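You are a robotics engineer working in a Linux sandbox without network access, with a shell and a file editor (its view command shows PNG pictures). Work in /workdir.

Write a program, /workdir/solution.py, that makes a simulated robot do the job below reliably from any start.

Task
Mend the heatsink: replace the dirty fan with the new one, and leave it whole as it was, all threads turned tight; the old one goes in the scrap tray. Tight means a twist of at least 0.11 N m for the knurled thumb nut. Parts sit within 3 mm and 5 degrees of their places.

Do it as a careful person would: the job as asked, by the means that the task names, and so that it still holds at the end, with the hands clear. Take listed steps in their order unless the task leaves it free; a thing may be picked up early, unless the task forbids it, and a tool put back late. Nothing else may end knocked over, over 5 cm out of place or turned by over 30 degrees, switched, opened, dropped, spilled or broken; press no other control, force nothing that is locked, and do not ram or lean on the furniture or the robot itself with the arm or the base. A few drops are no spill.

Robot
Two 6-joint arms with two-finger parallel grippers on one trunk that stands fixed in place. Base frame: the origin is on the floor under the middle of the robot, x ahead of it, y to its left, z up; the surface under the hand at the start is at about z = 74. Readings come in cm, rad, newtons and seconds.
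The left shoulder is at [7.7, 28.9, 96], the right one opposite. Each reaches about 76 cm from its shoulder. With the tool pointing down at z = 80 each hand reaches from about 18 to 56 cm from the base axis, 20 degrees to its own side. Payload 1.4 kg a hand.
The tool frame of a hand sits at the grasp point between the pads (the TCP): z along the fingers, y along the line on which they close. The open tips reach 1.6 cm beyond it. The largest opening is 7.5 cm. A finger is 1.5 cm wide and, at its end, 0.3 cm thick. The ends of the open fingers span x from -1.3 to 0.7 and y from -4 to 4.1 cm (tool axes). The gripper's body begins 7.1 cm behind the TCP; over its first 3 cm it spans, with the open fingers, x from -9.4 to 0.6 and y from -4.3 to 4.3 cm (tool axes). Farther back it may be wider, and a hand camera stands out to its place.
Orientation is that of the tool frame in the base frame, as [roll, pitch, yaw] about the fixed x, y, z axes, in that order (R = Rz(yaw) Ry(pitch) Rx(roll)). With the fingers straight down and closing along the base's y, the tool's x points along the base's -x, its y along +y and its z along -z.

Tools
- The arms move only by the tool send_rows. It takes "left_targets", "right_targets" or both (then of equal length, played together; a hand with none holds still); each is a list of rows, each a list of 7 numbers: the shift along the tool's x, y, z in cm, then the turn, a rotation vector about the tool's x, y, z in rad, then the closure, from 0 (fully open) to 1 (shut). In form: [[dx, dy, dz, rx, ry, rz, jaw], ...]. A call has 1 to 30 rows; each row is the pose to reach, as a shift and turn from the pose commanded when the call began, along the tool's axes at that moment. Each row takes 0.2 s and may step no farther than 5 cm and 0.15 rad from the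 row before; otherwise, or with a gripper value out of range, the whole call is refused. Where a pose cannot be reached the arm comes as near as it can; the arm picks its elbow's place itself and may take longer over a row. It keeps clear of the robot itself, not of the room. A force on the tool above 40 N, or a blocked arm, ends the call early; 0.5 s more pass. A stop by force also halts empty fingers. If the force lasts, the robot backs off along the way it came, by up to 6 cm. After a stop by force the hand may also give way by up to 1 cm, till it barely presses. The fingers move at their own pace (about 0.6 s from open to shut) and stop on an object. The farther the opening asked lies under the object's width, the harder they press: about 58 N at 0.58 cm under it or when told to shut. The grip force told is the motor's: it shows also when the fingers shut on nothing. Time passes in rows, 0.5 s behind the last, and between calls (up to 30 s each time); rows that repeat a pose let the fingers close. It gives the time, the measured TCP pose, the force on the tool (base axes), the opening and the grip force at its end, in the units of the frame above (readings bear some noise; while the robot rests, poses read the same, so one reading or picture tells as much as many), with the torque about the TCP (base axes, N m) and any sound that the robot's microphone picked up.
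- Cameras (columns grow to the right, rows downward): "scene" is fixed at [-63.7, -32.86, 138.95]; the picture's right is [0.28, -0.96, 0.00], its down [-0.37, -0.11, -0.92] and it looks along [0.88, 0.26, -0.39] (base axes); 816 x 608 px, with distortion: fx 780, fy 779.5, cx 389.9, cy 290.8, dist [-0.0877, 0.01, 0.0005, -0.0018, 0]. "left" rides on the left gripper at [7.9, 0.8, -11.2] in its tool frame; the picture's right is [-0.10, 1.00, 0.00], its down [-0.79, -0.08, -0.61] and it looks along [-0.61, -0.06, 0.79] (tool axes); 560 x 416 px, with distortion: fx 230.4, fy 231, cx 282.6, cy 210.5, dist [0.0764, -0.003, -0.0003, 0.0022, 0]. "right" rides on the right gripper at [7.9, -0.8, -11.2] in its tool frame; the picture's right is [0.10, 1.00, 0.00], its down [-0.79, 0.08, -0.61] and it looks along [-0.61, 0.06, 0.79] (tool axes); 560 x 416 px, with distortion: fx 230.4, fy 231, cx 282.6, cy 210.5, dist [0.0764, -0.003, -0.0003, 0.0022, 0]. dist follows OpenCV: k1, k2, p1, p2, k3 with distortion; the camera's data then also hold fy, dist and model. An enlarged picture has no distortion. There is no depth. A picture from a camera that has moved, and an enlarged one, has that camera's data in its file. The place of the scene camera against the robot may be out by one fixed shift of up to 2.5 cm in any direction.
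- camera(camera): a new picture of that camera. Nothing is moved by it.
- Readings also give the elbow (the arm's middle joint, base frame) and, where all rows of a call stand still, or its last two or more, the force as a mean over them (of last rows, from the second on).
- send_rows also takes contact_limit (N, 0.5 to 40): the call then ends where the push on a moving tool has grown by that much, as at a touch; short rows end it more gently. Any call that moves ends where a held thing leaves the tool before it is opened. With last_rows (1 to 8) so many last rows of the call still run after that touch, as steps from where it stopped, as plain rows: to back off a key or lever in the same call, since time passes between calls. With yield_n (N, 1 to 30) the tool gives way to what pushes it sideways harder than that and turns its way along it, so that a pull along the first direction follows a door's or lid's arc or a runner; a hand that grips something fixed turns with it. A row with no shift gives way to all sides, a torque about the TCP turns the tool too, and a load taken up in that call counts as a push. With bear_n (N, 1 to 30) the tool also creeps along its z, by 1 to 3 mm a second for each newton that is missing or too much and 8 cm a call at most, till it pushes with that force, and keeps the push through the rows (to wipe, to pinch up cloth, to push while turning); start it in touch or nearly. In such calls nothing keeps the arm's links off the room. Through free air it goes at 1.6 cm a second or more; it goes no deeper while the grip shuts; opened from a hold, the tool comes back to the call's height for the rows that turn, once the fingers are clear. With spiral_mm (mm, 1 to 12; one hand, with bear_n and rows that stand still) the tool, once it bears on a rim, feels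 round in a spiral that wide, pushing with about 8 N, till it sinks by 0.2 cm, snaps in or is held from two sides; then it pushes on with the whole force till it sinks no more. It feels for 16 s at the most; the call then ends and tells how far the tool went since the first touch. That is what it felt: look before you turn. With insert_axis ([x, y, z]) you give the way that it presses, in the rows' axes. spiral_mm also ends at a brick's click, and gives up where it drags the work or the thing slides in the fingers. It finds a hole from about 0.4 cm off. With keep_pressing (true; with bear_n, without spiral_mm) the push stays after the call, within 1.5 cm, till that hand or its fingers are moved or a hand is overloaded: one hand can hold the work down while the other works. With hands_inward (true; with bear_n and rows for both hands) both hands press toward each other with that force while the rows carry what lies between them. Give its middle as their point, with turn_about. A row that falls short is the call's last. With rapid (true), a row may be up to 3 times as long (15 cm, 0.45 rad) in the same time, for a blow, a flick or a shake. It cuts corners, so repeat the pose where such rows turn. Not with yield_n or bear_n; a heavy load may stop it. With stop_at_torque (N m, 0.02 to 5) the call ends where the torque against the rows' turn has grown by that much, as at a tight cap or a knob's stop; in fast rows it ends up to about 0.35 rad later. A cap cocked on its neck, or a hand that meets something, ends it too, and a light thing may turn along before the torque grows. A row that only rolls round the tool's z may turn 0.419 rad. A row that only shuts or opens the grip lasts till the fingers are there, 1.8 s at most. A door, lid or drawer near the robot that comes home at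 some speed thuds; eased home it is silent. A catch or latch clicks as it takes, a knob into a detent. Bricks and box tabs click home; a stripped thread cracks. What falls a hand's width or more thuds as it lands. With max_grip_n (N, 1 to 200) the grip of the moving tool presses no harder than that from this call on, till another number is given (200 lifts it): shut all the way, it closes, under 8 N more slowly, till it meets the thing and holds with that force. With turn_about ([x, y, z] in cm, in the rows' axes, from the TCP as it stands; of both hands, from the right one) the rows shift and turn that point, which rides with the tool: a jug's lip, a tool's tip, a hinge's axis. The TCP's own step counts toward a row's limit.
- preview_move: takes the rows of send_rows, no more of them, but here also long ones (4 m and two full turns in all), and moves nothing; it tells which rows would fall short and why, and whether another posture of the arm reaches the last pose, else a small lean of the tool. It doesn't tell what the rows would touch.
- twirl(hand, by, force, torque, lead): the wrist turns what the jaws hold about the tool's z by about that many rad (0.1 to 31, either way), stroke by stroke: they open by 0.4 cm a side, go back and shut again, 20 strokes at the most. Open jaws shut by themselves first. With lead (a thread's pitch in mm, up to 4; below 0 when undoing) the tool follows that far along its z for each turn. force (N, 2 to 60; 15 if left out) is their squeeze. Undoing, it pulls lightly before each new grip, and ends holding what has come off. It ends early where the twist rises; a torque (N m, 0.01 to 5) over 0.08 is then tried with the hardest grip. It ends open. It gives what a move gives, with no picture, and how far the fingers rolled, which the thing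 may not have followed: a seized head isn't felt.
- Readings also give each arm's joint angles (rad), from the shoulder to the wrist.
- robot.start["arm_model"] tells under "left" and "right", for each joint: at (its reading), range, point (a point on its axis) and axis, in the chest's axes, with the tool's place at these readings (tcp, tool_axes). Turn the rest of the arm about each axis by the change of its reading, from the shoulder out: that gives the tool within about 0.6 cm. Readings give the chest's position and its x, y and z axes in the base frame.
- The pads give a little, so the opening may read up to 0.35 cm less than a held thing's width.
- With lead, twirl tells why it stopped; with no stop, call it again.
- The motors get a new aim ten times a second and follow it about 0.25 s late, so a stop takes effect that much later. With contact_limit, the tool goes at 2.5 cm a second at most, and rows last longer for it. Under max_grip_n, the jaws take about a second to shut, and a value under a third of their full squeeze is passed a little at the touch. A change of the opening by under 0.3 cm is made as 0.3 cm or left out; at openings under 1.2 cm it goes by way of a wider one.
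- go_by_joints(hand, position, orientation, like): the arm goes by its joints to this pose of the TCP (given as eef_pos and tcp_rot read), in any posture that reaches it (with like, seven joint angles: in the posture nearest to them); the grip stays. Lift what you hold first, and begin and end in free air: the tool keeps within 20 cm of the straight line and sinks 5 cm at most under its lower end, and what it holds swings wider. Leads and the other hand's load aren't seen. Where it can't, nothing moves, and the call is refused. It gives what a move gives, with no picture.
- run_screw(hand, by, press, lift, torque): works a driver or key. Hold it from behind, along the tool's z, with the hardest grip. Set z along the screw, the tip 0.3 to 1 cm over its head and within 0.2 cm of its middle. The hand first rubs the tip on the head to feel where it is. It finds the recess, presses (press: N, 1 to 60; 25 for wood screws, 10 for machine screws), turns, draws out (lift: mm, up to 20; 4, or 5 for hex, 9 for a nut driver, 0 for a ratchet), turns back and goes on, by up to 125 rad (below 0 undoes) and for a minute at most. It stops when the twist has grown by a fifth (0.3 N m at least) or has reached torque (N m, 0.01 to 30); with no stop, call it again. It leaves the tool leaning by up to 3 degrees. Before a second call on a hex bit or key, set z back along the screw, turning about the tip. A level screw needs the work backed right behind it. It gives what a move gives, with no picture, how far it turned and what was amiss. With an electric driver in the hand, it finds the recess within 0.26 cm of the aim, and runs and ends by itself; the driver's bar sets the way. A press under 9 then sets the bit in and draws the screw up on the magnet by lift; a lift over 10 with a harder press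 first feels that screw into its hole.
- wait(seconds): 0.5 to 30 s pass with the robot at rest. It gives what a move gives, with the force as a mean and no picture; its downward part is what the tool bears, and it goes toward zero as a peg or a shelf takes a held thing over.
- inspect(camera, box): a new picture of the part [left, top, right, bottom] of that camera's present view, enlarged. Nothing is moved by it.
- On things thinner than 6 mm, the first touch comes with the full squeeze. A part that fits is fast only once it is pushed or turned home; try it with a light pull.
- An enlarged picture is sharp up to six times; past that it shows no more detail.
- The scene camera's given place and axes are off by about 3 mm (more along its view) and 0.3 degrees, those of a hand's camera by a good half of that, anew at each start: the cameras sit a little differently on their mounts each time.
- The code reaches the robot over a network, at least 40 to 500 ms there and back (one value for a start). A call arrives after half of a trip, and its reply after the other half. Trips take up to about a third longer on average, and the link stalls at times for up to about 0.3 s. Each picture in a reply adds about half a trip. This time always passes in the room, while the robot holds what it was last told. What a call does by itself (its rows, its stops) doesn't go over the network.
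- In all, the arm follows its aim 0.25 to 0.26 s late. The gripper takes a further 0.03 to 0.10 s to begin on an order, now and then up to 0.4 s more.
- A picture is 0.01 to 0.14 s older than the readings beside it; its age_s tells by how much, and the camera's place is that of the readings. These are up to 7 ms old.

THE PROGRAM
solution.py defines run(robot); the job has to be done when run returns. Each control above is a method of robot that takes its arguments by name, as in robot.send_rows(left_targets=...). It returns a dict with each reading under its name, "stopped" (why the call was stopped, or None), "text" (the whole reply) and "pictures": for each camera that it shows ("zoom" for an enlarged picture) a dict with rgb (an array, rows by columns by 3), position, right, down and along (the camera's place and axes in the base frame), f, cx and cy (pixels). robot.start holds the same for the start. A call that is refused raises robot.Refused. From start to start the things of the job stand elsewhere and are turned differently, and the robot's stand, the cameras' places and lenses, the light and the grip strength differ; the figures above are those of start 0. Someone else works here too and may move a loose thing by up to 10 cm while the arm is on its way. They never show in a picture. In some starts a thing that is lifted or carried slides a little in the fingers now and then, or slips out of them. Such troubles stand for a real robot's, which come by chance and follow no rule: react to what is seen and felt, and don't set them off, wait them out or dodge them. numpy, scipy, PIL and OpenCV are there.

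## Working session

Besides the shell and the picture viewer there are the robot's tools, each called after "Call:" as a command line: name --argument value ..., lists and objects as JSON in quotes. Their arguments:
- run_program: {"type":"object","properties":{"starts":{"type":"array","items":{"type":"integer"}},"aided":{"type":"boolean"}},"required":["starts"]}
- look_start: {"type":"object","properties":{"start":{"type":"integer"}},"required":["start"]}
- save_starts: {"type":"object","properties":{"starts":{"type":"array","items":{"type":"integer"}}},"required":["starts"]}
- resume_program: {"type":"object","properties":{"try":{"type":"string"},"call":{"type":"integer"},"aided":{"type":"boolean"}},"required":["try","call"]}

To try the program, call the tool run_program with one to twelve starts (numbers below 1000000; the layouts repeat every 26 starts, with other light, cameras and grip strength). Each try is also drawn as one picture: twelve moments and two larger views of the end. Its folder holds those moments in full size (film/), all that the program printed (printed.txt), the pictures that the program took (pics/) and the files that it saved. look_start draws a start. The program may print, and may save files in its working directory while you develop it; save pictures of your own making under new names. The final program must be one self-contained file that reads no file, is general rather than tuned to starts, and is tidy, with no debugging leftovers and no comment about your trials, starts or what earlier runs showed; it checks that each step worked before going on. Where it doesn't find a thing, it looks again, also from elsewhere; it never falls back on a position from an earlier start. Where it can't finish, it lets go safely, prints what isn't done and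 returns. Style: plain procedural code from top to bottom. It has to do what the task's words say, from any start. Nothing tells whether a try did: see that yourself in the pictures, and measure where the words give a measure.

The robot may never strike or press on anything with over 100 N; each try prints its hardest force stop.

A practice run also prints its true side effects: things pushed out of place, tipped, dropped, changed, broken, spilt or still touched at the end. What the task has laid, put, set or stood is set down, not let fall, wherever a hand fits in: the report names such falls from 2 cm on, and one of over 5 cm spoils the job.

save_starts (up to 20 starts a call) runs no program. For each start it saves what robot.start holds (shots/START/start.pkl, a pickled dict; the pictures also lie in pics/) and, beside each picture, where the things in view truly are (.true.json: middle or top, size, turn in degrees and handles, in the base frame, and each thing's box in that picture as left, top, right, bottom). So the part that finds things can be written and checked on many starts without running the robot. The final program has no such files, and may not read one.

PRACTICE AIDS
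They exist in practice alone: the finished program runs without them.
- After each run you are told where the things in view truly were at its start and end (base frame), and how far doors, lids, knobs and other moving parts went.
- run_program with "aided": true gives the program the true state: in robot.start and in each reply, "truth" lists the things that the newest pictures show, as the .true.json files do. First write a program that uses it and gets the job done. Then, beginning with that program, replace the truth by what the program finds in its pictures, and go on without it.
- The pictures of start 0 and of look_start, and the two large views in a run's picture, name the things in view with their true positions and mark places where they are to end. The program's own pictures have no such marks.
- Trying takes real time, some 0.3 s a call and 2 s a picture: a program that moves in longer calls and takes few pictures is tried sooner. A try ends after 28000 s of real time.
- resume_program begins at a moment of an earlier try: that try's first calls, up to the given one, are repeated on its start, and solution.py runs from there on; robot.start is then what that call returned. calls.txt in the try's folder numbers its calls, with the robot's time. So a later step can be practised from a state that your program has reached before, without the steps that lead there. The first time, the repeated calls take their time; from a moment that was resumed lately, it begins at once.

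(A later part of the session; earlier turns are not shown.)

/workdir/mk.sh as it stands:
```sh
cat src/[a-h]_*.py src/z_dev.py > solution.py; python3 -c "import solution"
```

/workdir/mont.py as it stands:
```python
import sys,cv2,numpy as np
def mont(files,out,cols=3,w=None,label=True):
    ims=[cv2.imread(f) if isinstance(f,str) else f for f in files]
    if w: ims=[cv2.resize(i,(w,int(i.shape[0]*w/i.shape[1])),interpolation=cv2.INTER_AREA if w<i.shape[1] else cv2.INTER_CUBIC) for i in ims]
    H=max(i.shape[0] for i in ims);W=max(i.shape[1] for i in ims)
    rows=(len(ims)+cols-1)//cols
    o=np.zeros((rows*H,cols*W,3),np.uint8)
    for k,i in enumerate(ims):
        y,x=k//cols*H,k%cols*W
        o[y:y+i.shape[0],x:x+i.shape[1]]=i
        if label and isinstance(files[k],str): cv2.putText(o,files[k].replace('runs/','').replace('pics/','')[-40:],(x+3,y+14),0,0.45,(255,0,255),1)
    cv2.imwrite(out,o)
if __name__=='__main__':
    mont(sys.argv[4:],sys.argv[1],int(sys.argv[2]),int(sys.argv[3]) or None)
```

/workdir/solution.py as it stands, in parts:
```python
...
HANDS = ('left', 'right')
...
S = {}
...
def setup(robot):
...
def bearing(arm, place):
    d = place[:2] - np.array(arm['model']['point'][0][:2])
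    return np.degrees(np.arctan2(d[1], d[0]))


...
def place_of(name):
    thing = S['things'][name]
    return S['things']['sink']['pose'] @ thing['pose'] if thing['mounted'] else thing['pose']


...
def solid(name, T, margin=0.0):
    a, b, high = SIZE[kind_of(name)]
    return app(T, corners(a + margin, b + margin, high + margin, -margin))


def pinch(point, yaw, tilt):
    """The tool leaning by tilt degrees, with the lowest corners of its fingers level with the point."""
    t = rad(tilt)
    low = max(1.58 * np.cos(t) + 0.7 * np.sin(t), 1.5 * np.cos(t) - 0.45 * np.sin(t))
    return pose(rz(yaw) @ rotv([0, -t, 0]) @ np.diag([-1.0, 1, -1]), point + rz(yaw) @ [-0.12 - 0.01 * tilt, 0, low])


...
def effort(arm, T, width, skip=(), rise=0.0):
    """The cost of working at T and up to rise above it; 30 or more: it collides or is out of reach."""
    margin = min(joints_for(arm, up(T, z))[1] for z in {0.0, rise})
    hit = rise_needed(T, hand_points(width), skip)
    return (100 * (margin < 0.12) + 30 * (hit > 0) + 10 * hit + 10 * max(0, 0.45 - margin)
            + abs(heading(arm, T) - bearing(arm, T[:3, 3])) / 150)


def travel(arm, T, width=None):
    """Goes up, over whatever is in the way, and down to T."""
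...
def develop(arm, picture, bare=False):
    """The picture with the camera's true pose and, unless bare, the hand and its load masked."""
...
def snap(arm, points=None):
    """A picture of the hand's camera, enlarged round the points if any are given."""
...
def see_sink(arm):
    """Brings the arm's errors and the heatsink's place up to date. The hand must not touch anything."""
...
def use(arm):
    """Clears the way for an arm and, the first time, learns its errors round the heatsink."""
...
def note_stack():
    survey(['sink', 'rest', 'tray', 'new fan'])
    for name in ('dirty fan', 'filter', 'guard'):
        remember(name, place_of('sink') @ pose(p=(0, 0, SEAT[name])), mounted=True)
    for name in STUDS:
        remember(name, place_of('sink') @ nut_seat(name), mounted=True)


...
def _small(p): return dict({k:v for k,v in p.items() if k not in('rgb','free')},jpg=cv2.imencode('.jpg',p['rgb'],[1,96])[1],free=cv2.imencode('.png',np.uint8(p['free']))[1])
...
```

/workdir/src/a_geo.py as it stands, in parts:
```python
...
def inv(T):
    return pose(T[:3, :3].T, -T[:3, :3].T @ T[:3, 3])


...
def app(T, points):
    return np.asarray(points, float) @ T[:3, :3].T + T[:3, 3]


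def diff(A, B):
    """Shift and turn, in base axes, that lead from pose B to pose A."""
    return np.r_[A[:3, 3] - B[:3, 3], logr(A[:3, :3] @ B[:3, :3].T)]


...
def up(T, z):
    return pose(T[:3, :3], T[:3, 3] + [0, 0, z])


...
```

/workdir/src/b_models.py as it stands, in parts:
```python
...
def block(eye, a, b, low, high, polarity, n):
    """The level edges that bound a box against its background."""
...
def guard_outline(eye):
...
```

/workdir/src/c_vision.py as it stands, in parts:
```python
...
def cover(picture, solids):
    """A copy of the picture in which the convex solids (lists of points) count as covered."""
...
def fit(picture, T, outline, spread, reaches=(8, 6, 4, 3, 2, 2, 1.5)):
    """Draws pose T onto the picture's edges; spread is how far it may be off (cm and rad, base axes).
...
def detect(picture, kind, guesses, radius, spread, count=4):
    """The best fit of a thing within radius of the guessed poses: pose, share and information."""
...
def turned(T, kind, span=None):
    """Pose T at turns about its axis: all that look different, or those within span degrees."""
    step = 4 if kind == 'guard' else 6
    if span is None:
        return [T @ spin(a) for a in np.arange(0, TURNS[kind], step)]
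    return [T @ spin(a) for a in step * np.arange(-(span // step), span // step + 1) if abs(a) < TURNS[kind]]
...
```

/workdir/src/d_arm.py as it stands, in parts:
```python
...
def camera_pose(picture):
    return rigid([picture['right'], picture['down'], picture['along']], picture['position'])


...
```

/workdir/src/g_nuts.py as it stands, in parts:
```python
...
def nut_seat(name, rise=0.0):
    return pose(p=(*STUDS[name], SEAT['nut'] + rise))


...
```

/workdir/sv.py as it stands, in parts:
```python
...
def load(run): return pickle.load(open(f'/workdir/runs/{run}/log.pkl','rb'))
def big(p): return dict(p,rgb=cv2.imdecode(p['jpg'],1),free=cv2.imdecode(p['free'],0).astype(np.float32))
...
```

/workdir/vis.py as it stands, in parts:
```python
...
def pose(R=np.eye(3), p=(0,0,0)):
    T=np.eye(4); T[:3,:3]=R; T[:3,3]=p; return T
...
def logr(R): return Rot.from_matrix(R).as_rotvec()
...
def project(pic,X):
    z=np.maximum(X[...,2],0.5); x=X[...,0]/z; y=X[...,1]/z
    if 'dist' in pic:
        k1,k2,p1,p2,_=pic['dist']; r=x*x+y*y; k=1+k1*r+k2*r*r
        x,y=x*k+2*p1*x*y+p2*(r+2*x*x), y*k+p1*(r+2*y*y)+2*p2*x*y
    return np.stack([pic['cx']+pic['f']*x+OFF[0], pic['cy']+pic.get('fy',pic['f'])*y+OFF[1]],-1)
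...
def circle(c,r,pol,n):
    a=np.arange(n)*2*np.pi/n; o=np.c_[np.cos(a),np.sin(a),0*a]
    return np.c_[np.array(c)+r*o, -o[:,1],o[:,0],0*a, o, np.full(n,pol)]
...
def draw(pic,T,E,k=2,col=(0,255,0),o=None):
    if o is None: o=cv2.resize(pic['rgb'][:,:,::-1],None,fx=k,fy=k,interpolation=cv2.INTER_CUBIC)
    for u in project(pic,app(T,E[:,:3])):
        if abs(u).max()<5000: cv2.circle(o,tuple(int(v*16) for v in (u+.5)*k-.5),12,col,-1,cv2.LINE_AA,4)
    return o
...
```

```bash
cd /workdir; cat src/g_nuts.py src/h_job.py src/z_dev.py; cat lib.py sv.py
```

```text
# ---------------------------------------------------------------- the thumb nuts
# A nut is turned in strokes of the whole hand, which leans so that the wrist stays over the stud.

SWING = 100
RISE_PER_STROKE = 0.039
FREE_RISE = 0.42


def nut_seat(name, rise=0.0):
    return pose(p=(*STUDS[name], SEAT['nut'] + rise))


def nut_grip(arm, name, rise, turn):
    point = app(place_of('sink') @ nut_seat(name, rise), (0, 0, GRASP['nut'][0]))
    return pinch(point, bearing(arm, point) + turn, NUT_TILT)


def nut_arm(name):
    return min((S[hand] for hand in HANDS),
               key=lambda arm: sum(effort(arm, nut_grip(arm, name, 0, a), 3.6, ('sink',), 2) for a in (-SWING, 0, SWING)))


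def swing(arm, name, rise, a, b):
    turns = np.linspace(a, b, int(abs(b - a) / 7.8) + 2)[1:]
    return [aim(arm, nut_grip(arm, name, rise, turn)) for turn in turns]


def nut_rise(arm, name, raw, guess):
    """How far the nut stands above its seat, from where the line of sight to it passes the stud."""
    seat = place_of('sink') @ nut_seat(name)
    seen = sight_of(arm, name, up(seat, guess), (0.3, 0.3, 0.05, 0.003, 0.003, 0.001), 0.6, raw)
    if seen is not None:
        eye, top = app(inv(seat), [S['picture']['camera'][:3, 3], app(seen, (0, 0, 1.5))])
        ray = top - eye
        nearest = eye - ray * (eye[:2] @ ray[:2]) / (ray[:2] @ ray[:2])
        DBG['rise'] = nearest - [0, 0, 1.5]
        if norm(nearest[:2]) < 0.2 and -0.2 < nearest[2] - 1.5 < FREE_RISE + 0.2:
            return nearest[2] - 1.5
    S['things'][name]['sure'] = False
    raise RuntimeError('the %s does not show on its stud' % name)


def reach_nut(arm, name, rise, turn):
    """Lowers the open fingers round the nut on its stud; gives how far it stands above its seat."""
    send(arm, [aim(arm, nut_grip(arm, name, rise + z, turn)) for z in (1.0, 0.6, 0.3, 0.1, 0.1)])
    rise = nut_rise(arm, name, see_sink(arm), rise)
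    settle(arm, nut_grip(arm, name, rise, turn), 0.13)
    return rise


def grip_nut(arm, name, force):
    jaws(arm, 0, force)
    if not holds(arm, name):
        raise RuntimeError('the fingers did not close on the %s' % name)


def swing_back(arm, name, rise, a, b):
    jaws(arm, GRASP['nut'][1])
    send(arm, [aim(arm, nut_grip(arm, name, rise + z, a)) for z in (0.7, 1.4)] + swing(arm, name, rise + 1.4, a, b))


def height_over_sink(arm):
    sight = sink_in(arm, snap(arm, solid('sink', place_of('sink'), 1.0)))
    if sight is None:
        raise RuntimeError('the heatsink does not show')
    return app(inv(sight[0]) @ where(arm), (0, 0, 0))[2]


def unscrew(name):
    """Turns a nut off its stud and keeps it in the hand."""
    arm, rise = nut_arm(name), S['things'][name]['pose'][2, 3] - SEAT['nut']
    use(arm)
    travel(arm, nut_grip(arm, name, 3.0, -SWING), GRASP['nut'][1])
    nut_rise(arm, name, see_sink(arm), rise)
    for stroke in range(24):
        rise = reach_nut(arm, name, rise, -SWING)
        DBG['stroke'](rise)
        remember(name, place_of('sink') @ nut_seat(name, rise), mounted=True)
        held = inv(where(arm)) @ place_of(name)
        grip_nut(arm, name, 30 if stroke > 0 and rise > 0.07 else 200)
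        send(arm, swing(arm, name, rise - 0.25, -SWING, SWING))
        rise += RISE_PER_STROKE
        if rise > FREE_RISE - 0.08:
            low = height_over_sink(arm)
            move(arm, nut_grip(arm, name, rise + 0.9, SWING), 0.2)
            gain = height_over_sink(arm) - low
            DBG['lift'](gain)
            if gain > 0.35:
                break
            move(arm, nut_grip(arm, name, rise - 0.2, SWING), 0.3)
        swing_back(arm, name, rise, SWING, -SWING)
    else:
        raise RuntimeError('the %s does not come off' % name)
    held[1, 3] = 0
    arm.update(load=name, held=held)
    move(arm, nut_grip(arm, name, 2.0, SWING), 0.3)
    remember(name, where(arm) @ held)
    see_sink(arm)


def take_off_nut(name):
    find('sink')
    find(name)
    if S['things'][name]['mounted']:
        unscrew(name)
    lay(name, None, free_places(name))


def start_nut(name):
    """Sets a nut on its stud and gives it a first stroke under a light push."""
    ahead = [(S[hand], inv(place_of('sink'))) for hand in HANDS]
    goals = [(0, nut_seat(name) @ spin(a)) for a in range(0, 360, 45)]
    arm, _ = fetch(name, 'sink', goals)
    tool = nut_seat(name) @ inv(arm['held'])
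    ahead = bearing(arm, app(place_of('sink'), tool[:3, 3]))
    goal = nut_seat(name) @ spin(ahead + SWING - 20 - heading(arm, place_of('sink') @ tool))
    peck(arm, goal, 0.65, 0.11)
    pivot = place_of('sink') @ nut_seat(name, FREE_RISE - 0.5) @ spin(yaw_of(goal))
    send(arm, [aim(arm, pivot @ spin(-a) @ inv(arm['held'])) for a in np.linspace(0, 2 * SWING - 20, 25)[1:]])
    part = load_on_sink(arm)
    DBG['peck'](part, goal)
    if part[2, 3] > STUD_TIP - 0.11 or norm(diff(part, goal)[:2]) > 0.3:
        raise RuntimeError('the %s has not taken the thread' % name)
    let_go(arm, place_of('sink') @ nut_seat(name, FREE_RISE - RISE_PER_STROKE), mounted=True)


def twist_at_rest(arm):
    call('wait', seconds=0.7)
    return arm['twist']


def tighten(name):
    """Runs a nut down with a grip that slips before it strains the thread, then turns it tight by feel."""
    arm, rise = nut_arm(name), S['things'][name]['pose'][2, 3] - SEAT['nut']
    use(arm)
    travel(arm, nut_grip(arm, name, 2.5, SWING), GRASP['nut'][1])
    nut_rise(arm, name, see_sink(arm), rise)
    heights = []
    while len(heights) < 3 or max(heights[-2:]) > 0.09 or heights[-3] - heights[-1] > 1.5 * RISE_PER_STROKE:
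        if len(heights) > 24:
            raise RuntimeError('the %s does not run down' % name)
        rise = reach_nut(arm, name, rise, SWING)
        heights.append(rise)
        remember(name, place_of('sink') @ nut_seat(name, rise), mounted=True)
        grip_nut(arm, name, 15)
        send(arm, swing(arm, name, rise - (0.5 if rise > 0.3 else 0.1), SWING, -SWING))
        DBG['stroke'](rise)
        swing_back(arm, name, rise, -SWING, SWING)
    for _ in range(4):
        rise = reach_nut(arm, name, rise, SWING)
        send(arm, swing(arm, name, rise, SWING, SWING - 15))
        idle, twists = twist_at_rest(arm), []
        grip_nut(arm, name, 200)
        for turn in range(SWING - 15, 7 - SWING, -8):
            send(arm, swing(arm, name, rise, turn, turn - 8))
            twists.append(twist_at_rest(arm) - idle)
            if twists[-1] > 0.2 or len(twists) > 3 and min(twists[-4:]) > 0.15:
                DBG['twist'](idle, twists)
                jaws(arm, GRASP['nut'][1])
                send(arm, [up(arm['command'], 3.0)], 0.6)
                return
        DBG['twist'](idle, twists)
        swing_back(arm, name, rise, turn - 8, SWING)
    raise RuntimeError('the %s does not come tight' % name)


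def put_on_nut(name):
    find('sink')
    find(name)
    if not S['things'][name]['mounted']:
        start_nut(name)
    tighten(name)


# ---------------------------------------------------------------- the job

def recover():
    """After a mishap: notes a load that has gone, opens empty hands and lifts the hands a little."""
    call('wait', seconds=0.5)
    for arm in (S[hand] for hand in HANDS):
        name = arm['load']
        if name and not holds(arm, name):
            remember(name, where(arm) @ arm['held'])
            S['things'][name]['sure'], arm['load'] = False, None
        if not arm['load'] and arm['width'] == 0:
            jaws(arm, min(7.5, arm['opening'] + 2))
        if where(arm)[2, 3] < TABLE + 15:
            send(arm, [up(arm['command'], 3.0)], 0.5)


def attempt(step, *arguments):
    for _ in range(6):
        try:
            return step(*arguments)
        except RuntimeError as trouble:
            print('Trying again:', trouble)
            recover()
    raise RuntimeError('too many mishaps')


def note_stack():
    survey(['sink', 'rest', 'tray', 'new fan'])
    for name in ('dirty fan', 'filter', 'guard'):
        remember(name, place_of('sink') @ pose(p=(0, 0, SEAT[name])), mounted=True)
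    for name in STUDS:
        remember(name, place_of('sink') @ nut_seat(name), mounted=True)


def run(robot):
    setup(robot)
    square = (0, 90, 180, 270)
    steps = [('find the things', note_stack),
             ('take off the first nut', take_off_nut, 'first nut'),
             ('take off the second nut', take_off_nut, 'second nut'),
             ('lay the guard aside', lay, 'guard', 'rest', [(0, pose(rz(a), (0, 4, 1.0))) for a in square]),
             ('lay the filter aside', lay, 'filter', 'rest', [(0, pose(rz(a), (0, -4, 1.2))) for a in square]),
             ('scrap the dirty fan', lay, 'dirty fan', 'tray', [(0, pose(rz(a), (0, 0, 0.4))) for a in square]),
             ('mount the new fan', mount, 'new fan'),
             ('mount the filter', mount, 'filter'),
             ('mount the guard', mount, 'guard'),
             ('tighten the first nut', put_on_nut, 'first nut'),
             ('tighten the second nut', put_on_nut, 'second nut')]
    while steps:
        DBG['step'](steps[0][0])
        attempt(*steps[0][1:])
        steps.pop(0)
    for hand in HANDS:
        park(S[hand])


# dev hooks
import pickle,traceback,time
np.set_printoptions(precision=2,suppress=True,linewidth=200)
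LOG=[]; NOTES=[]
def say(*a): NOTES.append(f"[{len(LOG)}] "+' '.join(f'{x:.2f}' if isinstance(x,float) else str(x) for x in a))
_call=call
def call(control,**kw):
    r=_call(control,**kw); LOG.append(dict(name=control,kw=kw,r={k:v for k,v in r.items() if k not in ('pictures','text')},cmd={h:S[h]['command'] for h in HANDS})); return r
def _small(p): return dict({k:v for k,v in p.items() if k not in('rgb','free')},jpg=cv2.imencode('.jpg',p['rgb'],[1,96])[1],free=cv2.imencode('.png',np.uint8(p['free']))[1])
_sight_of=sight_of
def sight_of(arm,name,expected,*a,**k):
    r=_sight_of(arm,name,expected,*a,**k); p,T,sh=DBG['sight']
    LOG[-1].setdefault('sights',[]).append(dict(pic=_small(p),name=name,T=T,share=sh,expected=expected,tool=where(arm)))
    if r is None or not ('nut' in name and S['things'][name]['mounted']): say('  sight',name,'held' if arm['load']==name else '',float(sh),diff(T,expected)*[10,10,10,57,57,57])
    return r
_sink_in=sink_in
def sink_in(arm,raw,*a):
    r=_sink_in(arm,raw,*a)
    if r is None or DBG['sink']<.9:
        say('  sink share',DBG['sink']); LOG[-1].setdefault('sights',[]).append(dict(pic=_small(develop(arm,raw)),name='sink',T=r[0] if r else place_of('sink'),share=DBG['sink']))
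    return r
_learn=learn
def learn(arm,*a):
    _learn(arm,*a); m,s=DBG['learn']
    if s>15 or not arm['trained']: say('  learn',arm['name'],m*[10,10,10,57,57,57],float(s))
_choose=choose
def choose(name,base,goals):
    try: return _choose(name,base,goals)
    finally:
        p=DBG['plan']
        if len(p)>1:
            T=on_base(base,p[3])@p[2]; say('  plan',name,float(p[0]),p[1]['name'],'tilt',int(180-lean_of(p[2])),'turn',int(heading(p[1],T)-bearing(p[1],T[:3,3])),'goal',p[3][:3,3],int(yaw_of(p[3])))
_recover=recover
def recover():
    say('MISHAP',traceback.format_exc().strip().split('\n')[-1][:150],'@',' '.join(f.name for f in traceback.extract_tb(__import__('sys').exc_info()[2])[1:])); _recover()
def _step(t):
    say('STEP',t,LOG[-1]['r'].get('clock') if LOG else 0)
    pickle.dump({k:v for k,v in S.items() if k not in('robot','picture')},open('ck%d.pkl'%len(LOG),'wb'))
DBG['step']=_step
DBG['peck']=lambda part,goal: say('  peck',(part[:3,3]-[*goal[:2,3],STUD_TIP])*10,diff(part,goal)[3:]*57,'hover',DBG['hover'][:3]*10)
DBG['stroke']=lambda rise: say('  stroke',DBG['rise']*10,DBG['sight'][2],min(S['left']['twist'],S['right']['twist']),max(S['left']['twist'],S['right']['twist']))
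DBG['lift']=lambda g: say('  lift',float(g))
DBG['twist']=lambda i,t: say('  twist',float(i),np.array(t))
_run=run
def run(robot):
    t0=time.time()
    try: _run(robot)
    except Exception as e: say('CRASH',traceback.format_exc()[-900:]); print('CRASH',repr(e))
    finally:
        say('END',time.time()-t0,time.process_time())
        open('notes.txt','w').write('\n'.join(NOTES)+'\n'); pickle.dump(dict(start=robot.start,log=LOG),open('log.pkl','wb'))
import pickle,glob,sys
for f in sorted(glob.glob('/workdir/src/[a-h]_*.py')): exec(compile(open(f).read(),f,'exec'))
np.set_printoptions(precision=2,suppress=True,linewidth=200)
from mont import mont
def draw(pic,T,outline,o=None,k=1.5,inl=None):
    if o is None:
        im=pic['rgb'][:,:,::-1]; im=(255*(im/255.)**.7).astype(np.uint8)
        o=cv2.resize(im,None,fx=k,fy=k,interpolation=cv2.INTER_CUBIC)
    uv=visible(pic,T,outline)[1]
    for i,u in enumerate(uv):
        col=(0,255,0) if inl is None or len(inl)!=len(uv) or inl[i] else (255,0,255)
        cv2.circle(o,tuple(int(v*16) for v in (u+.5)*k-.5),16,col,-1,cv2.LINE_AA,4)
    return o
def label(o,t): cv2.putText(o,t,(4,20),0,.7,(0,255,255),2); return o
# python3 sv.py RUN cols call[:k] ...   draws the logged sights
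from lib import *
def load(run): return pickle.load(open(f'/workdir/runs/{run}/log.pkl','rb'))
def big(p): return dict(p,rgb=cv2.imdecode(p['jpg'],1),free=cv2.imdecode(p['free'],0).astype(np.float32))
if __name__=='__main__':
    ims=[]
    for a in sys.argv[2:]:
        if '_' in a: L=load(a)['log']; run=a; continue
        for s in L[int(a)-1].get('sights',[]):
            p=big(s['pic']); f=OUTLINE[kind_of(s['name'])]; fit(p,s['T'],f,[1e-4]*6,(1.5,))
            o=draw(p,s['T'],f,inl=DBG.get('inl'),k=1); o[p['free']<.5]//=2; ims.append(label(o,f"{run[:3]} {a} {s['name']} {s['share']:.2f}"))
    mont(ims,'m1.png',int(sys.argv[1]))
```

```bash
cd /workdir; ls runs | tail -30; ls runs/020_* ; cat runs/020_*/notes.txt; cat mont.py; nproc; free -g
```

```text
003_start3
004_start10
004_start29
004_start3
005_start10
005_start29
005_start3
006_start3
007_start3
008_start3
009_start3
010_start3
011_start3
012_start3
013_start3
014_start3
015_start3
016_start3
017_start3
018_start3
019_start1
019_start20
020_start1
020_start3
runs/020_start1:
calls.txt
ck0.pkl
ck14.pkl
film
film.png
log.pkl
notes.txt
pics
printed.txt
solution.py

runs/020_start3:
calls.txt
ck0.pkl
ck14.pkl
film
film.png
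log.pkl
notes.txt
pics
printed.txt
solution.py
[0] STEP find the things 0
[5]   learn left [ 0.04 -0.03  3.14 -3.35 -0.41  0.15] 2.75
[10]   learn right [16.8   9.91  8.29  1.19 -0.17 -0.26] 0.80
[12]   learn left [-0.42 -0.72  1.54 -0.4  -0.04 -0.3 ] 1.13
[14]   learn right [ 2.93 -2.36 -0.3  -0.21 -0.63 -0.3 ] 1.61
[14] STEP take off the first nut None
[17]   learn left [ 2.94  2.02  3.02 -0.17 -0.37 -0.1 ] 0.77
[19]   learn left [-0.62  0.62  0.11 -0.01 -0.1  -0.01] 0.61
[21]   learn left [0.31 1.19 0.58 0.11 0.24 0.12] 1.56
[23]   learn left [-0.29 -0.28  0.45 -0.06 -0.14  0.1 ] 0.53
[26] MISHAP RuntimeError: the first nut does not show on its stud @ take_off_nut unscrew nut_rise
[27] CRASH Traceback (most recent call last):
  File "solution.py", line 1299, in run
    try: _run(robot)
         ~~~~^^^^^^^
  File "solution.py", line 1247, in run
    attempt(*steps[0][1:])
    ~~~~~~~^^^^^^^^^^^^^^^
  File "solution.py", line 1216, in attempt
    return step(*arguments)
  File "solution.py", line 1125, in take_off_nut
    find(name)
    ~~~~^^^^^^
  File "solution.py", line 1020, in find
    raise ValueError('the %s is lost' % name)
ValueError: the first nut is lost

[27] END 34.25 3.62
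[0] STEP find the things 0
[5]   learn left [-0.02  0.02 -5.46  0.02  1.77  0.02] 0.49
[10]   learn right [-6.6   1.86  2.88  0.47 -0.79  0.19] 0.51
[12]   learn left [ 0.76 -1.85 -0.8  -0.    0.74 -0.1 ] 3.24
[14]   learn right [ 1.22 -0.58  0.34 -0.51 -0.5  -0.2 ] 1.06
[14] STEP take off the first nut None
[17]   learn left [-5.1  -4.39  2.7  -0.53  0.18  0.18] 2.33
[19]   learn left [-0.53 -0.1   0.22 -0.27  0.12 -0.  ] 0.32
[21]   learn left [ 0.91 -0.38  0.51 -0.03  0.01  0.08] 0.75
[23]   learn left [ 1.42 -1.97  0.53 -0.08  0.06  0.06] 1.37
[25]   sight first nut  0.45 [-0.72  1.   -0.38  0.01 -0.04  0.  ]
[25] MISHAP RuntimeError: the first nut does not show on its stud @ take_off_nut unscrew nut_rise
[26] CRASH Traceback (most recent call last):
  File "solution.py", line 1299, in run
    try: _run(robot)
         ~~~~^^^^^^^
  File "solution.py", line 1247, in run
    attempt(*steps[0][1:])
    ~~~~~~~^^^^^^^^^^^^^^^
  File "solution.py", line 1216, in attempt
    return step(*arguments)
  File "solution.py", line 1125, in take_off_nut
    find(name)
    ~~~~^^^^^^
  File "solution.py", line 1020, in find
    raise ValueError('the %s is lost' % name)
ValueError: the first nut is lost

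[26] END 41.77 4.72
import sys,cv2,numpy as np
def mont(files,out,cols=3,w=None,label=True):
    ims=[cv2.imread(f) if isinstance(f,str) else f for f in files]
    if w: ims=[cv2.resize(i,(w,int(i.shape[0]*w/i.shape[1])),interpolation=cv2.INTER_AREA if w<i.shape[1] else cv2.INTER_CUBIC) for i in ims]
    H=max(i.shape[0] for i in ims);W=max(i.shape[1] for i in ims)
    rows=(len(ims)+cols-1)//cols
    o=np.zeros((rows*H,cols*W,3),np.uint8)
    for k,i in enumerate(ims):
        y,x=k//cols*H,k%cols*W
        o[y:y+i.shape[0],x:x+i.shape[1]]=i
        if label and isinstance(files[k],str): cv2.putText(o,files[k].replace('runs/','').replace('pics/','')[-40:],(x+3,y+14),0,0.45,(255,0,255),1)
    cv2.imwrite(out,o)
if __name__=='__main__':
    mont(sys.argv[4:],sys.argv[1],int(sys.argv[2]),int(sys.argv[3]) or None)
2
               total        used        free      shared  buff/cache   available
Mem:               3           0           3           0           0           3
Swap:              0           0           0
```

```bash
cd /workdir; cat > t1.py <<'E'
from sv import *
ims=[]
for run in ('020_start1','020_start3'):
    L=load(run)['log']
    for i,l in enumerate(L):
        for s in l.get('sights',[]):
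            if 'nut' in s['name']:
                p=big(s['pic']); print(run,i+1,p['rgb'].shape,p['f'],s['share'])
                T=s['expected']; sink=T@inv(nut_seat('first nut'))
                k=1.6
                o=draw(p,sink,sink_outline,k=k)
                o=draw(p,sink@pose(p=(0,0,9.0)),guard_outline,o,k=k)
                o=draw(p,T,nut_outline,o,k=k)
                ims.append(o)
mont(ims,'m1.png',2)
E
python3 t1.py; ls runs/020_start3/pics; cat runs/020_start3/calls.txt | tail -12 | cut -c1-200
```

```text
020_start1 26 (414, 560, 3) 536.2 0.59
020_start3 25 (414, 560, 3) 538.8 0.45454545454545453
000_left.json
000_left.png
000_right.json
000_right.png
000_scene.json
000_scene.png
004_zoom.json
004_zoom.png
005_left.json
005_left.png
011_zoom.json
011_zoom.png
012_right.json
012_right.png
015_left.json
015_left.png
017_right.json
017_right.png
021_zoom.json
021_zoom.png
024_zoom.json
024_zoom.png
027_zoom.json
027_zoom.png
029_zoom.json
029_zoom.png
032_zoom.json
032_zoom.png
15 26.3 s send_rows
16 30.6 s send_rows
17 31.0 s inspect
18 34.4 s send_rows
19 34.8 s inspect
20 39.7 s send_rows
21 40.1 s inspect
22 43.4 s send_rows
23 43.8 s inspect
24 47.9 s send_rows
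25 48.3 s inspect
26 50.0 s wait
```

View /workdir/m1.png

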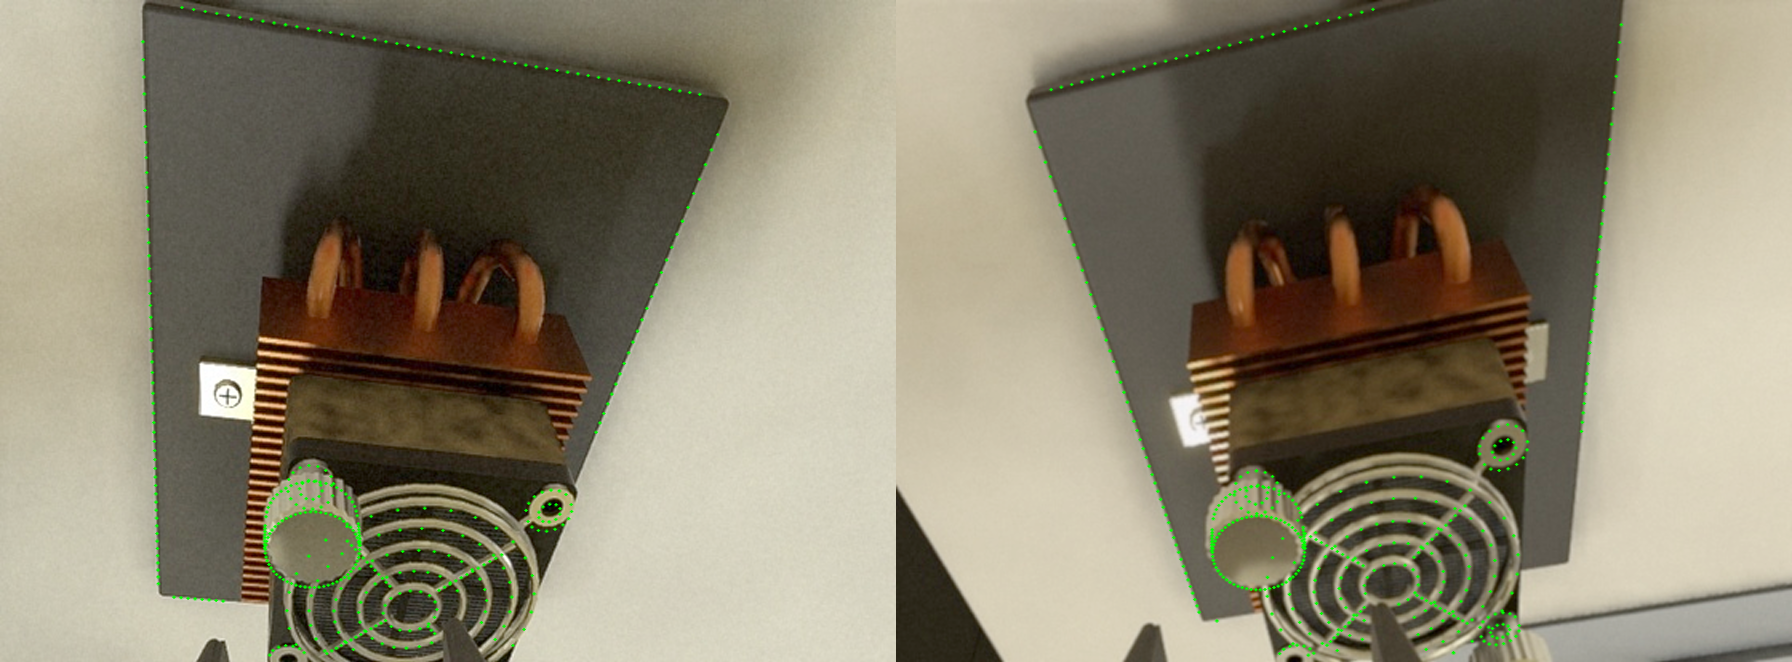

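```bash
cd /workdir; cat > t1.py <<'E'
from sv import *
ims=[]
def lifted(E,z):
    E=E.copy(); E[:,2]+=z; return E
def comp(eye):
    E=block(eye, 7.993, 6.491, 0.394, 1.0, 1, 50); E=E[E[:,2]>.5]
    return np.vstack([E,lifted(guard_outline(eye-[0,0,9]),9.0)])
for run in ('020_start1','020_start3'):
    L=load(run)['log']
    for i,l in enumerate(L):
        for s in l.get('sights',[]):
            if 'nut' in s['name']:
                p=big(s['pic'])
                T=s['expected']; sink=T@inv(nut_seat('first nut'))
                T2,sh,inf=fit(p,sink,comp,(1,1,1,.03,.03,.05),(4,3,2,2,1.5))
                print(sh,diff(T2,sink)*[10,10,10,57,57,57],app(inv(T2),p['camera'][:3,3]), np.sqrt(np.diag(np.linalg.inv(inf)))*[10,10,10,57,57,57])
                im=p['rgb'][:,:,::-1]; im=(255*np.clip(im/160.,0,1)**.6).astype(np.uint8)
                for c in ((8,-6.5),(8,0),(8,6.5)):
                    u=project(p,app(T2,(*c,.5))); k=9; h=20
                    M=np.float32([[k,0,-(u[0]-h*1.5)*k],[0,k,-(u[1]-h)*k]])
                    o=cv2.warpAffine(im,M,(3*h*k,2*h*k),flags=cv2.INTER_CUBIC)
                    for z,col in ((1,(0,255,0)),(.394,(0,0,255)),(0,(255,0,0))):
                        P=np.array([(7.993,y,z) for y in np.arange(-6.491,6.5,.4993)]+[(x,s*6.491,z) for x in np.arange(7.993,5,-.5) for s in (-1,1)])
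                        for q in project(p,app(T2,P)): cv2.circle(o,tuple(int(v) for v in M@[*q,1]),2,col,-1)
                    ims.append(o)
mont(ims,'m1.png',3)
E
python3 t1.py
```

```text
0.7543352601156069 [ 0.64  0.6   0.29 -0.24  0.26  0.03] [12.39  3.91 23.96] [0.11 0.13 0.15 0.06 0.05 0.07]
0.7206982543640897 [ 0.49  0.52  0.06 -0.22 -0.03  0.01] [12.68  0.6  24.37] [0.12 0.13 0.14 0.05 0.05 0.06]
```

View /workdir/m1.png

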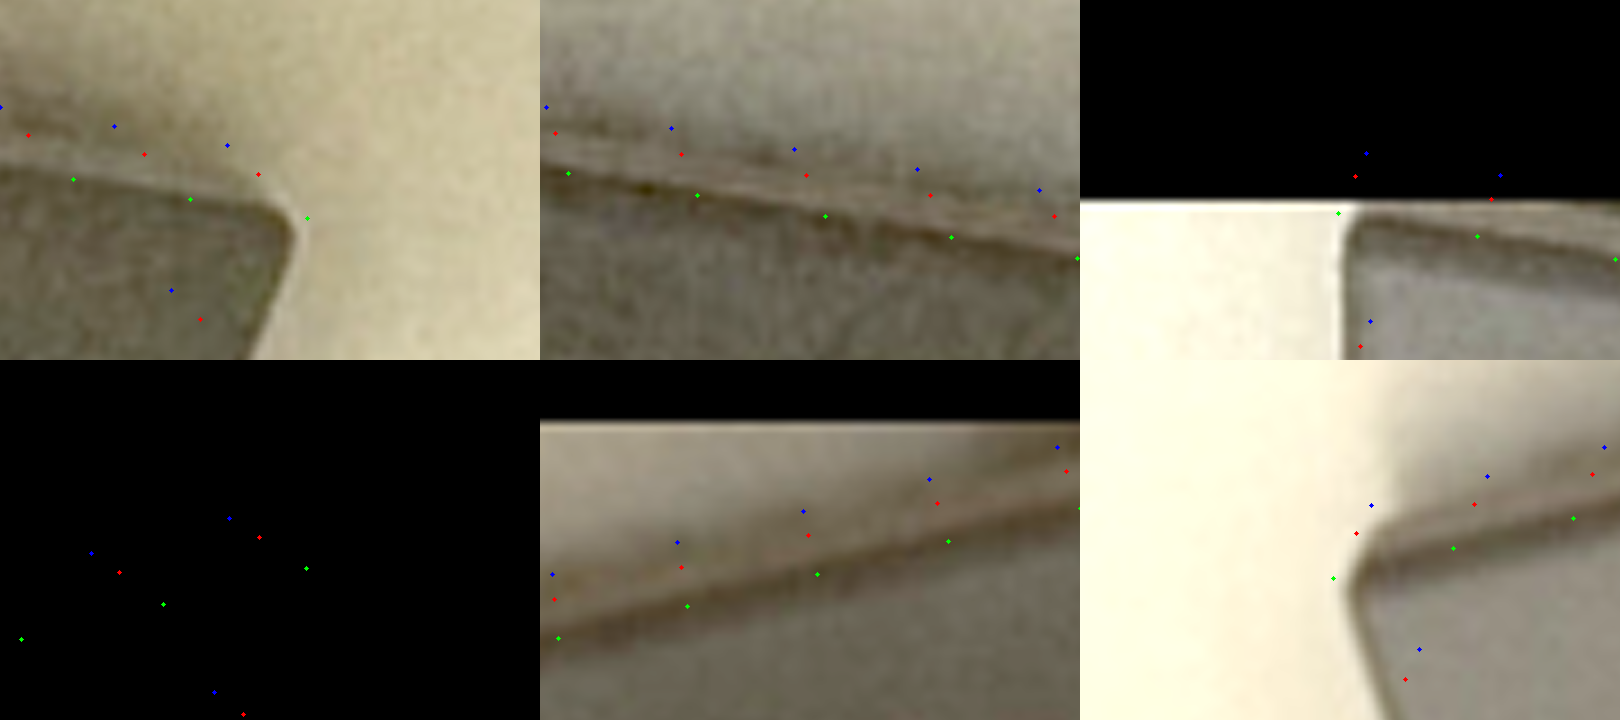

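```bash
cd /workdir; cat geo0.py geo1.py geo3.py geo5.py | cut -c1-220; cat runs/020_start3/pics/032_zoom.json; cat shots/3/*left*.true.json 2>/dev/null | head -60; ls shots/3 shots/3/pics
```

```text
from lib import *
from vis import truth_pose,tcp
def fingermask(T,w):
    out=[]
    for s in (-1,1):
        for P in ([(-4.1,0,-2.65),(-1.75,-.12,.1),(-.45,-.14,1.4),(.85,-.1,1.55),(.85,.25,1.55),(.85,.75,-1.4),(-4.1,.9,-2.65)],[(.85,.75,-1.4),(.85,2.1,-4.7),(.85,0,-1.4),(-4.1,0,-2.65),(-6.3,0,-4.7),(-9.4,0,-7.1),(-9.4
            out.append(app(T,(np.array(P)+[0,w/2,0])*[1,s,1]))
    return out
V=[]
for run in ('017_start3','018_start3','019_start1','019_start20'):
    L=pickle.load(open(f'runs/{run}/log.pkl','rb'))
    Ht=truth_pose([t for t in pickle.load(open(f'shots/{run.split("start")[1]}/start.pkl','rb')).get('truth',[]) or __import__('json').load(open(f'shots/{run.split("start")[1]}/pics/000_left.true.json')) if t['name']=='c
    last=None; sink=None
    for i,e in enumerate(L['log']):
        if 'left_opening' in e['r']: last=e['r']
        if 'pic' not in e: continue
        h=e['kw']['camera']; p=dict(e['pic']); p['camera']=p['T']; tool=p['T']@inv(p['mount']); w=last[h+'_opening'] if last else 7.5
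        p=cover(p,fingermask(tool,w)); p.update(tool=tool,w=w,id=f'{run} {i+1}',tag=e.get('tag',''),truth=e['r'].get('truth',[]))
        V.append(p)
pickle.dump(V,open('views.pkl','wb')); print(len(V)); print([ (t['name'],t['centre'],t.get('foot_top_z'),t.get('size')) for t in V[-30]['truth']])
from lib import *
from vis import truth_pose
V=pickle.load(open('views.pkl','rb'))
HT={}
for p in V:
    for t in p['truth']:
        if t['name']=='copper heatsink' and 'centre' in t: HT.setdefault(p['id'].split('start')[1].split()[0],truth_pose(t))
out=[];ims=[]
for p in V:
    tag=p['tag']; H=HT[p['id'].split('start')[1].split()[0]]
    kind=[k for k,s in (('guard','guard'),('filter','filter'),('dirty fan','dirty'),('new fan','new'),('nut','nut')) if s in tag]
    if not kind: continue
    kind=kind[0]; st=tag.replace('nut','nut ').split()[-1]
    zb={'guard':9,'filter':8.3,'dirty fan':5.8,'new fan':5.8,'nut':9.15}[kind]; zg={'guard':.25,'filter':.23,'nut':1.05}.get(kind,.9)
    axis=campose=None
    def at(z):
        C=p['camera']; d=C[:3,:3]@unit(np.array([(280-p['cx'])/p['f'],(207-p['cy'])/p['f'],1])); s=(z+SIZE[kind][2]/2-C[2,3])/d[2]; return np.r_[(C[:3,3]+s*d)[:2],z]
    if st in('stack',): c=app(H,(0,0,zb))
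    elif st in ('hand','hover','peck','gripped'): c=p['tool'][:3,3]-[0,0,1.6+zg]
    elif st=='stud': c=p['tool'][:3,3]-[0,0,1.6+zg]
    elif st=='rest': c=at(74.4 if 'fan' in kind else 75.2)
    else: c=at(74)
    yaws=[0] if kind=='nut' else np.arange(0,90,7.5)
    best=None
    for T in search(p,[pose(rz(y),c) for y in yaws],OUTLINE[kind],SIZE[kind],1.5,3):
        T,fr,I=fit(p,T,OUTLINE[kind],(.5,.5,.3,.02,.02,.1))
        if best is None or fr>best[1]: best=(T,fr,DBG['inl'])
    out.append(dict(p=p,kind=kind,T=best[0],fr=best[1],st=st))
pickle.dump(out,open('fits.pkl','wb'))
for kind in ('guard','filter','dirty fan','new fan','nut'):
    print(kind,' '.join(f"{o['fr']:.2f}" for o in out if o['kind']==kind))
from lib import *
import os
if os.path.exists('G.pkl'): G.update(pickle.load(open('G.pkl','rb')))
F=pickle.load(open('fits.pkl','rb')); kinds=sys.argv[1].split(','); keys=sys.argv[2].split(','); lo=float(sys.argv[3])
F=[o for o in F if o['kind'] in kinds and o['fr']>lo]; print(len(F))
for it in range(int(sys.argv[4])):
    Hs=np.eye(len(keys))/.1**2; bs=np.zeros(len(keys)); rs=[]; frs=[]
    for o in F:
        p=o['p']; f=OUTLINE[o['kind']]
        o['T'],fr,_=fit(p,o['T'],f,(.5,.5,.3,.02,.02,.1) if o["kind"]!="nut" else (.5,.5,.02,.002,.002,.001),(5,3,2) if it<4 else (2,1.5)); frs.append(fr)
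        if fr==0: continue
        D=dict(DBG); eye=app(inv(o['T']),p['camera'][:3,3])
        def res(): return ((D['q']-project(p,app(o['T'],f(eye)[D['keep'],:3])))*D['n']).sum(1)
        r=res(); Jg=[]
        for k in keys: G[k]+=1e-4; Jg.append((r-res())/1e-4); G[k]-=1e-4
        c=2.5 if it<4 else .8; w=1/(1+(r/c)**2); Jg=np.array(Jg).T*w[:,None]; Jp=D['J']*w[:,None]; r=r*w
        P=np.eye(len(r))-Jp@np.linalg.solve(Jp.T@Jp+np.diag([1,1,10,1e3,1e3,1] if o["kind"]!="nut" else [1,1,1e3,1e6,1e6,1e6]),Jp.T); Hs+=Jg.T@P@Jg; bs+=Jg.T@P@r
    for k,d in zip(keys,np.linalg.solve(Hs,bs)): G[k]+=d*1.5
print(np.round(frs,2),{k:round(float(G[k]),3) for k in keys})
if len(sys.argv)>5: pickle.dump(G,open('G.pkl','wb'))
from lib import *
G.update(pickle.load(open('G.pkl','rb')))
F=pickle.load(open('fits.pkl','rb')); kind='nut'; f=OUTLINE[kind]; DBG['same']=.3
for o in F:
    if o['kind']!='nut': continue
    p=o['p']
    if p['f']>720:
        k=720/p['f']; p=dict(p,rgb=cv2.resize(p['rgb'],None,fx=k,fy=k,interpolation=cv2.INTER_AREA),free=cv2.resize(p['free'],None,fx=k,fy=k,interpolation=cv2.INTER_AREA),f=720,cx=p['cx']*k,cy=p['cy']*k); o['p']=p
    c=o['T'][:3,3]
    if o['st']!='table': c=p['tool'][:3,3]-[0,0,2.65]
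    fits=[fit(p,T,f,(.5,.5,.15,.01,.01,.001),(6,4,3,2,2))[:2] for T in search(p,[pose(p=c)],f,SIZE[kind],1.5,3)]
    o['T'],o['fr']=max(fits,key=lambda x:x[1])
print(' '.join(f"{o['st'][0]}{o['fr']:.2f}" for o in F if o['kind']=='nut'))
pickle.dump(F,open('fits.pkl','wb'))
{"position": [50.35, 5.39, 97.94], "right": [0.594, -0.8044, -0.0084], "down": [-0.4907, -0.3706, 0.7887], "along": [-0.6375, -0.4643, -0.6148], "f": 538.8, "cx": 234.2, "cy": 464.6, "age_s": 0.016}shots/3:
pics
start.pkl

shots/3/pics:
000_left.json
000_left.png
000_left.true.json
000_right.json
000_right.png
000_right.true.json
000_scene.json
000_scene.png
000_scene.true.json
```

```bash
cd /workdir; cat > t2.py <<'E'
from sv import *
import json
def lifted(E,z):
    E=E.copy(); E[:,2]+=z; return E
V=[]
for run in ('020_start1','020_start3'):
    D=load(run); L=D['log']
    S0=pickle.load(open(f'runs/{run}/ck14.pkl','rb')); sink=S0['things']['sink']['pose']
    fs=sorted(glob.glob(f'runs/{run}/pics/*_zoom.png'))[2:]
    for f in fs:
        j=json.load(open(f[:-4]+'.json')); p=dict(j,rgb=cv2.imread(f)[:,:,::-1].copy()); p['camera']=camera_pose(p); p=cover(p,[])
        T,sh,_=max((detect(p,'sink',turned(up(sink,z),'sink',12),5,2*np.array((1,1,1,.03,.03,.05))) for z in (-1,0,1)),key=lambda r:r[1])
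        T,sh,inf=fit(p,T,sink_outline,(5,5,5,.3,.3,.5))
        g,gs,_=fit(p,up(T,0)@pose(p=(0,0,9)),guard_outline,(.3,.3,.3,.01,.01,.02),(6,4,3,2,2,1.5))
        eye=app(inv(T),p['camera'][:3,3])
        print(f[-25:],p['f'],'%.2f %.2f'%(sh,gs),'eye',eye,'guard',(inv(T)@g)[:3,3]*10-[0,0,90],logr((inv(T)@g)[:3,:3])*57, 'sd',np.sqrt(np.diag(np.linalg.inv(inf)))*[10,10,10,57,57,57])
        V.append((p,T,g))
pickle.dump(V,open('v2.pkl','wb'))
E
python3 t2.py
```

```text
_start1/pics/020_zoom.png 609.5 0.99 0.78 eye [-2.82  8.96 28.18] guard [-0.1   0.2   0.21] [-0.01  0.08 -0.02] sd [0.06 0.09 0.16 0.18 0.3  0.07]
_start1/pics/023_zoom.png 518.8 1.00 0.75 eye [ 7.47  6.08 26.09] guard [0.16 0.23 0.04] [-0.16 -0.05  0.12] sd [0.06 0.23 0.38 1.33 0.21 0.09]
_start1/pics/025_zoom.png 542.1 1.00 0.80 eye [-9.5   1.89 26.13] guard [-0.1   0.38 -0.04] [-0.06 -0.13  0.04] sd [0.08 0.1  0.2  0.4  0.99 0.08]
_start1/pics/028_zoom.png 398.6 1.00 0.77 eye [-3.21 11.43 21.41] guard [0.05 0.1  0.01] [-0.15  0.12 -0.04] sd [1.46 2.34 0.89 1.28 1.36 0.19]
_start1/pics/031_zoom.png 536.2 1.00 0.74 eye [12.59  3.76 23.97] guard [ 1.17 -0.62  0.2 ] [ 0.34  0.4  -0.03] sd [0.09 0.12 0.2  0.54 0.19 0.08]
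_start3/pics/021_zoom.png 526.6 1.00 0.74 eye [ 1.29 10.78 27.54] guard [-0.09  0.49  0.64] [-0.04  0.18 -0.07] sd [0.26 0.2  0.19 0.29 0.34 0.1 ]
_start3/pics/024_zoom.png 523.5 1.00 0.65 eye [11.04  4.68 24.23] guard [ 0.05 -0.04 -0.02] [ 0.08 -0.01 -0.32] sd [2.35 2.47 1.82 1.65 1.76 0.17]
_start3/pics/027_zoom.png 501.9 0.65 0.07 eye [-18.36   5.7   21.91] guard [-1.07  0.21 -1.09] [-0.1   0.14  0.39] sd [0.36 0.26 0.56 0.2  0.55 0.15]
_start3/pics/029_zoom.png 392.7 1.00 0.70 eye [ 0.24 12.31 21.91] guard [-0.07  0.74  0.54] [-0.28  0.07  0.13] sd [0.39 0.33 0.17 0.33 0.35 0.12]
_start3/pics/032_zoom.png 538.8 0.99 0.72 eye [12.78  0.58 24.36] guard [0.89 0.04 0.18] [ 0.84  0.39 -0.2 ] sd [0.14 0.09 0.2  0.59 0.55 0.09]
```

```bash
cd /workdir; sh mk.sh; cat >> solution.py <<'E'
def _run(robot):
    setup(robot); note_stack(); rng=np.random.default_rng(1); out=[]
    for hand in HANDS:
        arm=S[hand]; use(arm); n=0
        for _ in range(200):
            point=app(place_of('sink'),(*rng.uniform(-3,3,2),rng.uniform(12.3,14.5)))
            T=pinch(point,bearing(arm,point)+rng.uniform(-100,100),rng.uniform(0,25))
            if effort(arm,T,3.6)>3: continue
            travel(arm,T,rng.choice([3.6,7.5])); raw=see_sink(arm); out.append((_small(develop(arm,raw)),place_of('sink')))
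            nut=place_of('first nut' if n%2 else 'second nut')
            out.append((_small(develop(arm,snap(arm,solid('nut',nut,1.5)))),nut))
            n+=1
            if n==12: break
    pickle.dump(out,open('cal.pkl','wb'))
E
```

```text
(no output)
```

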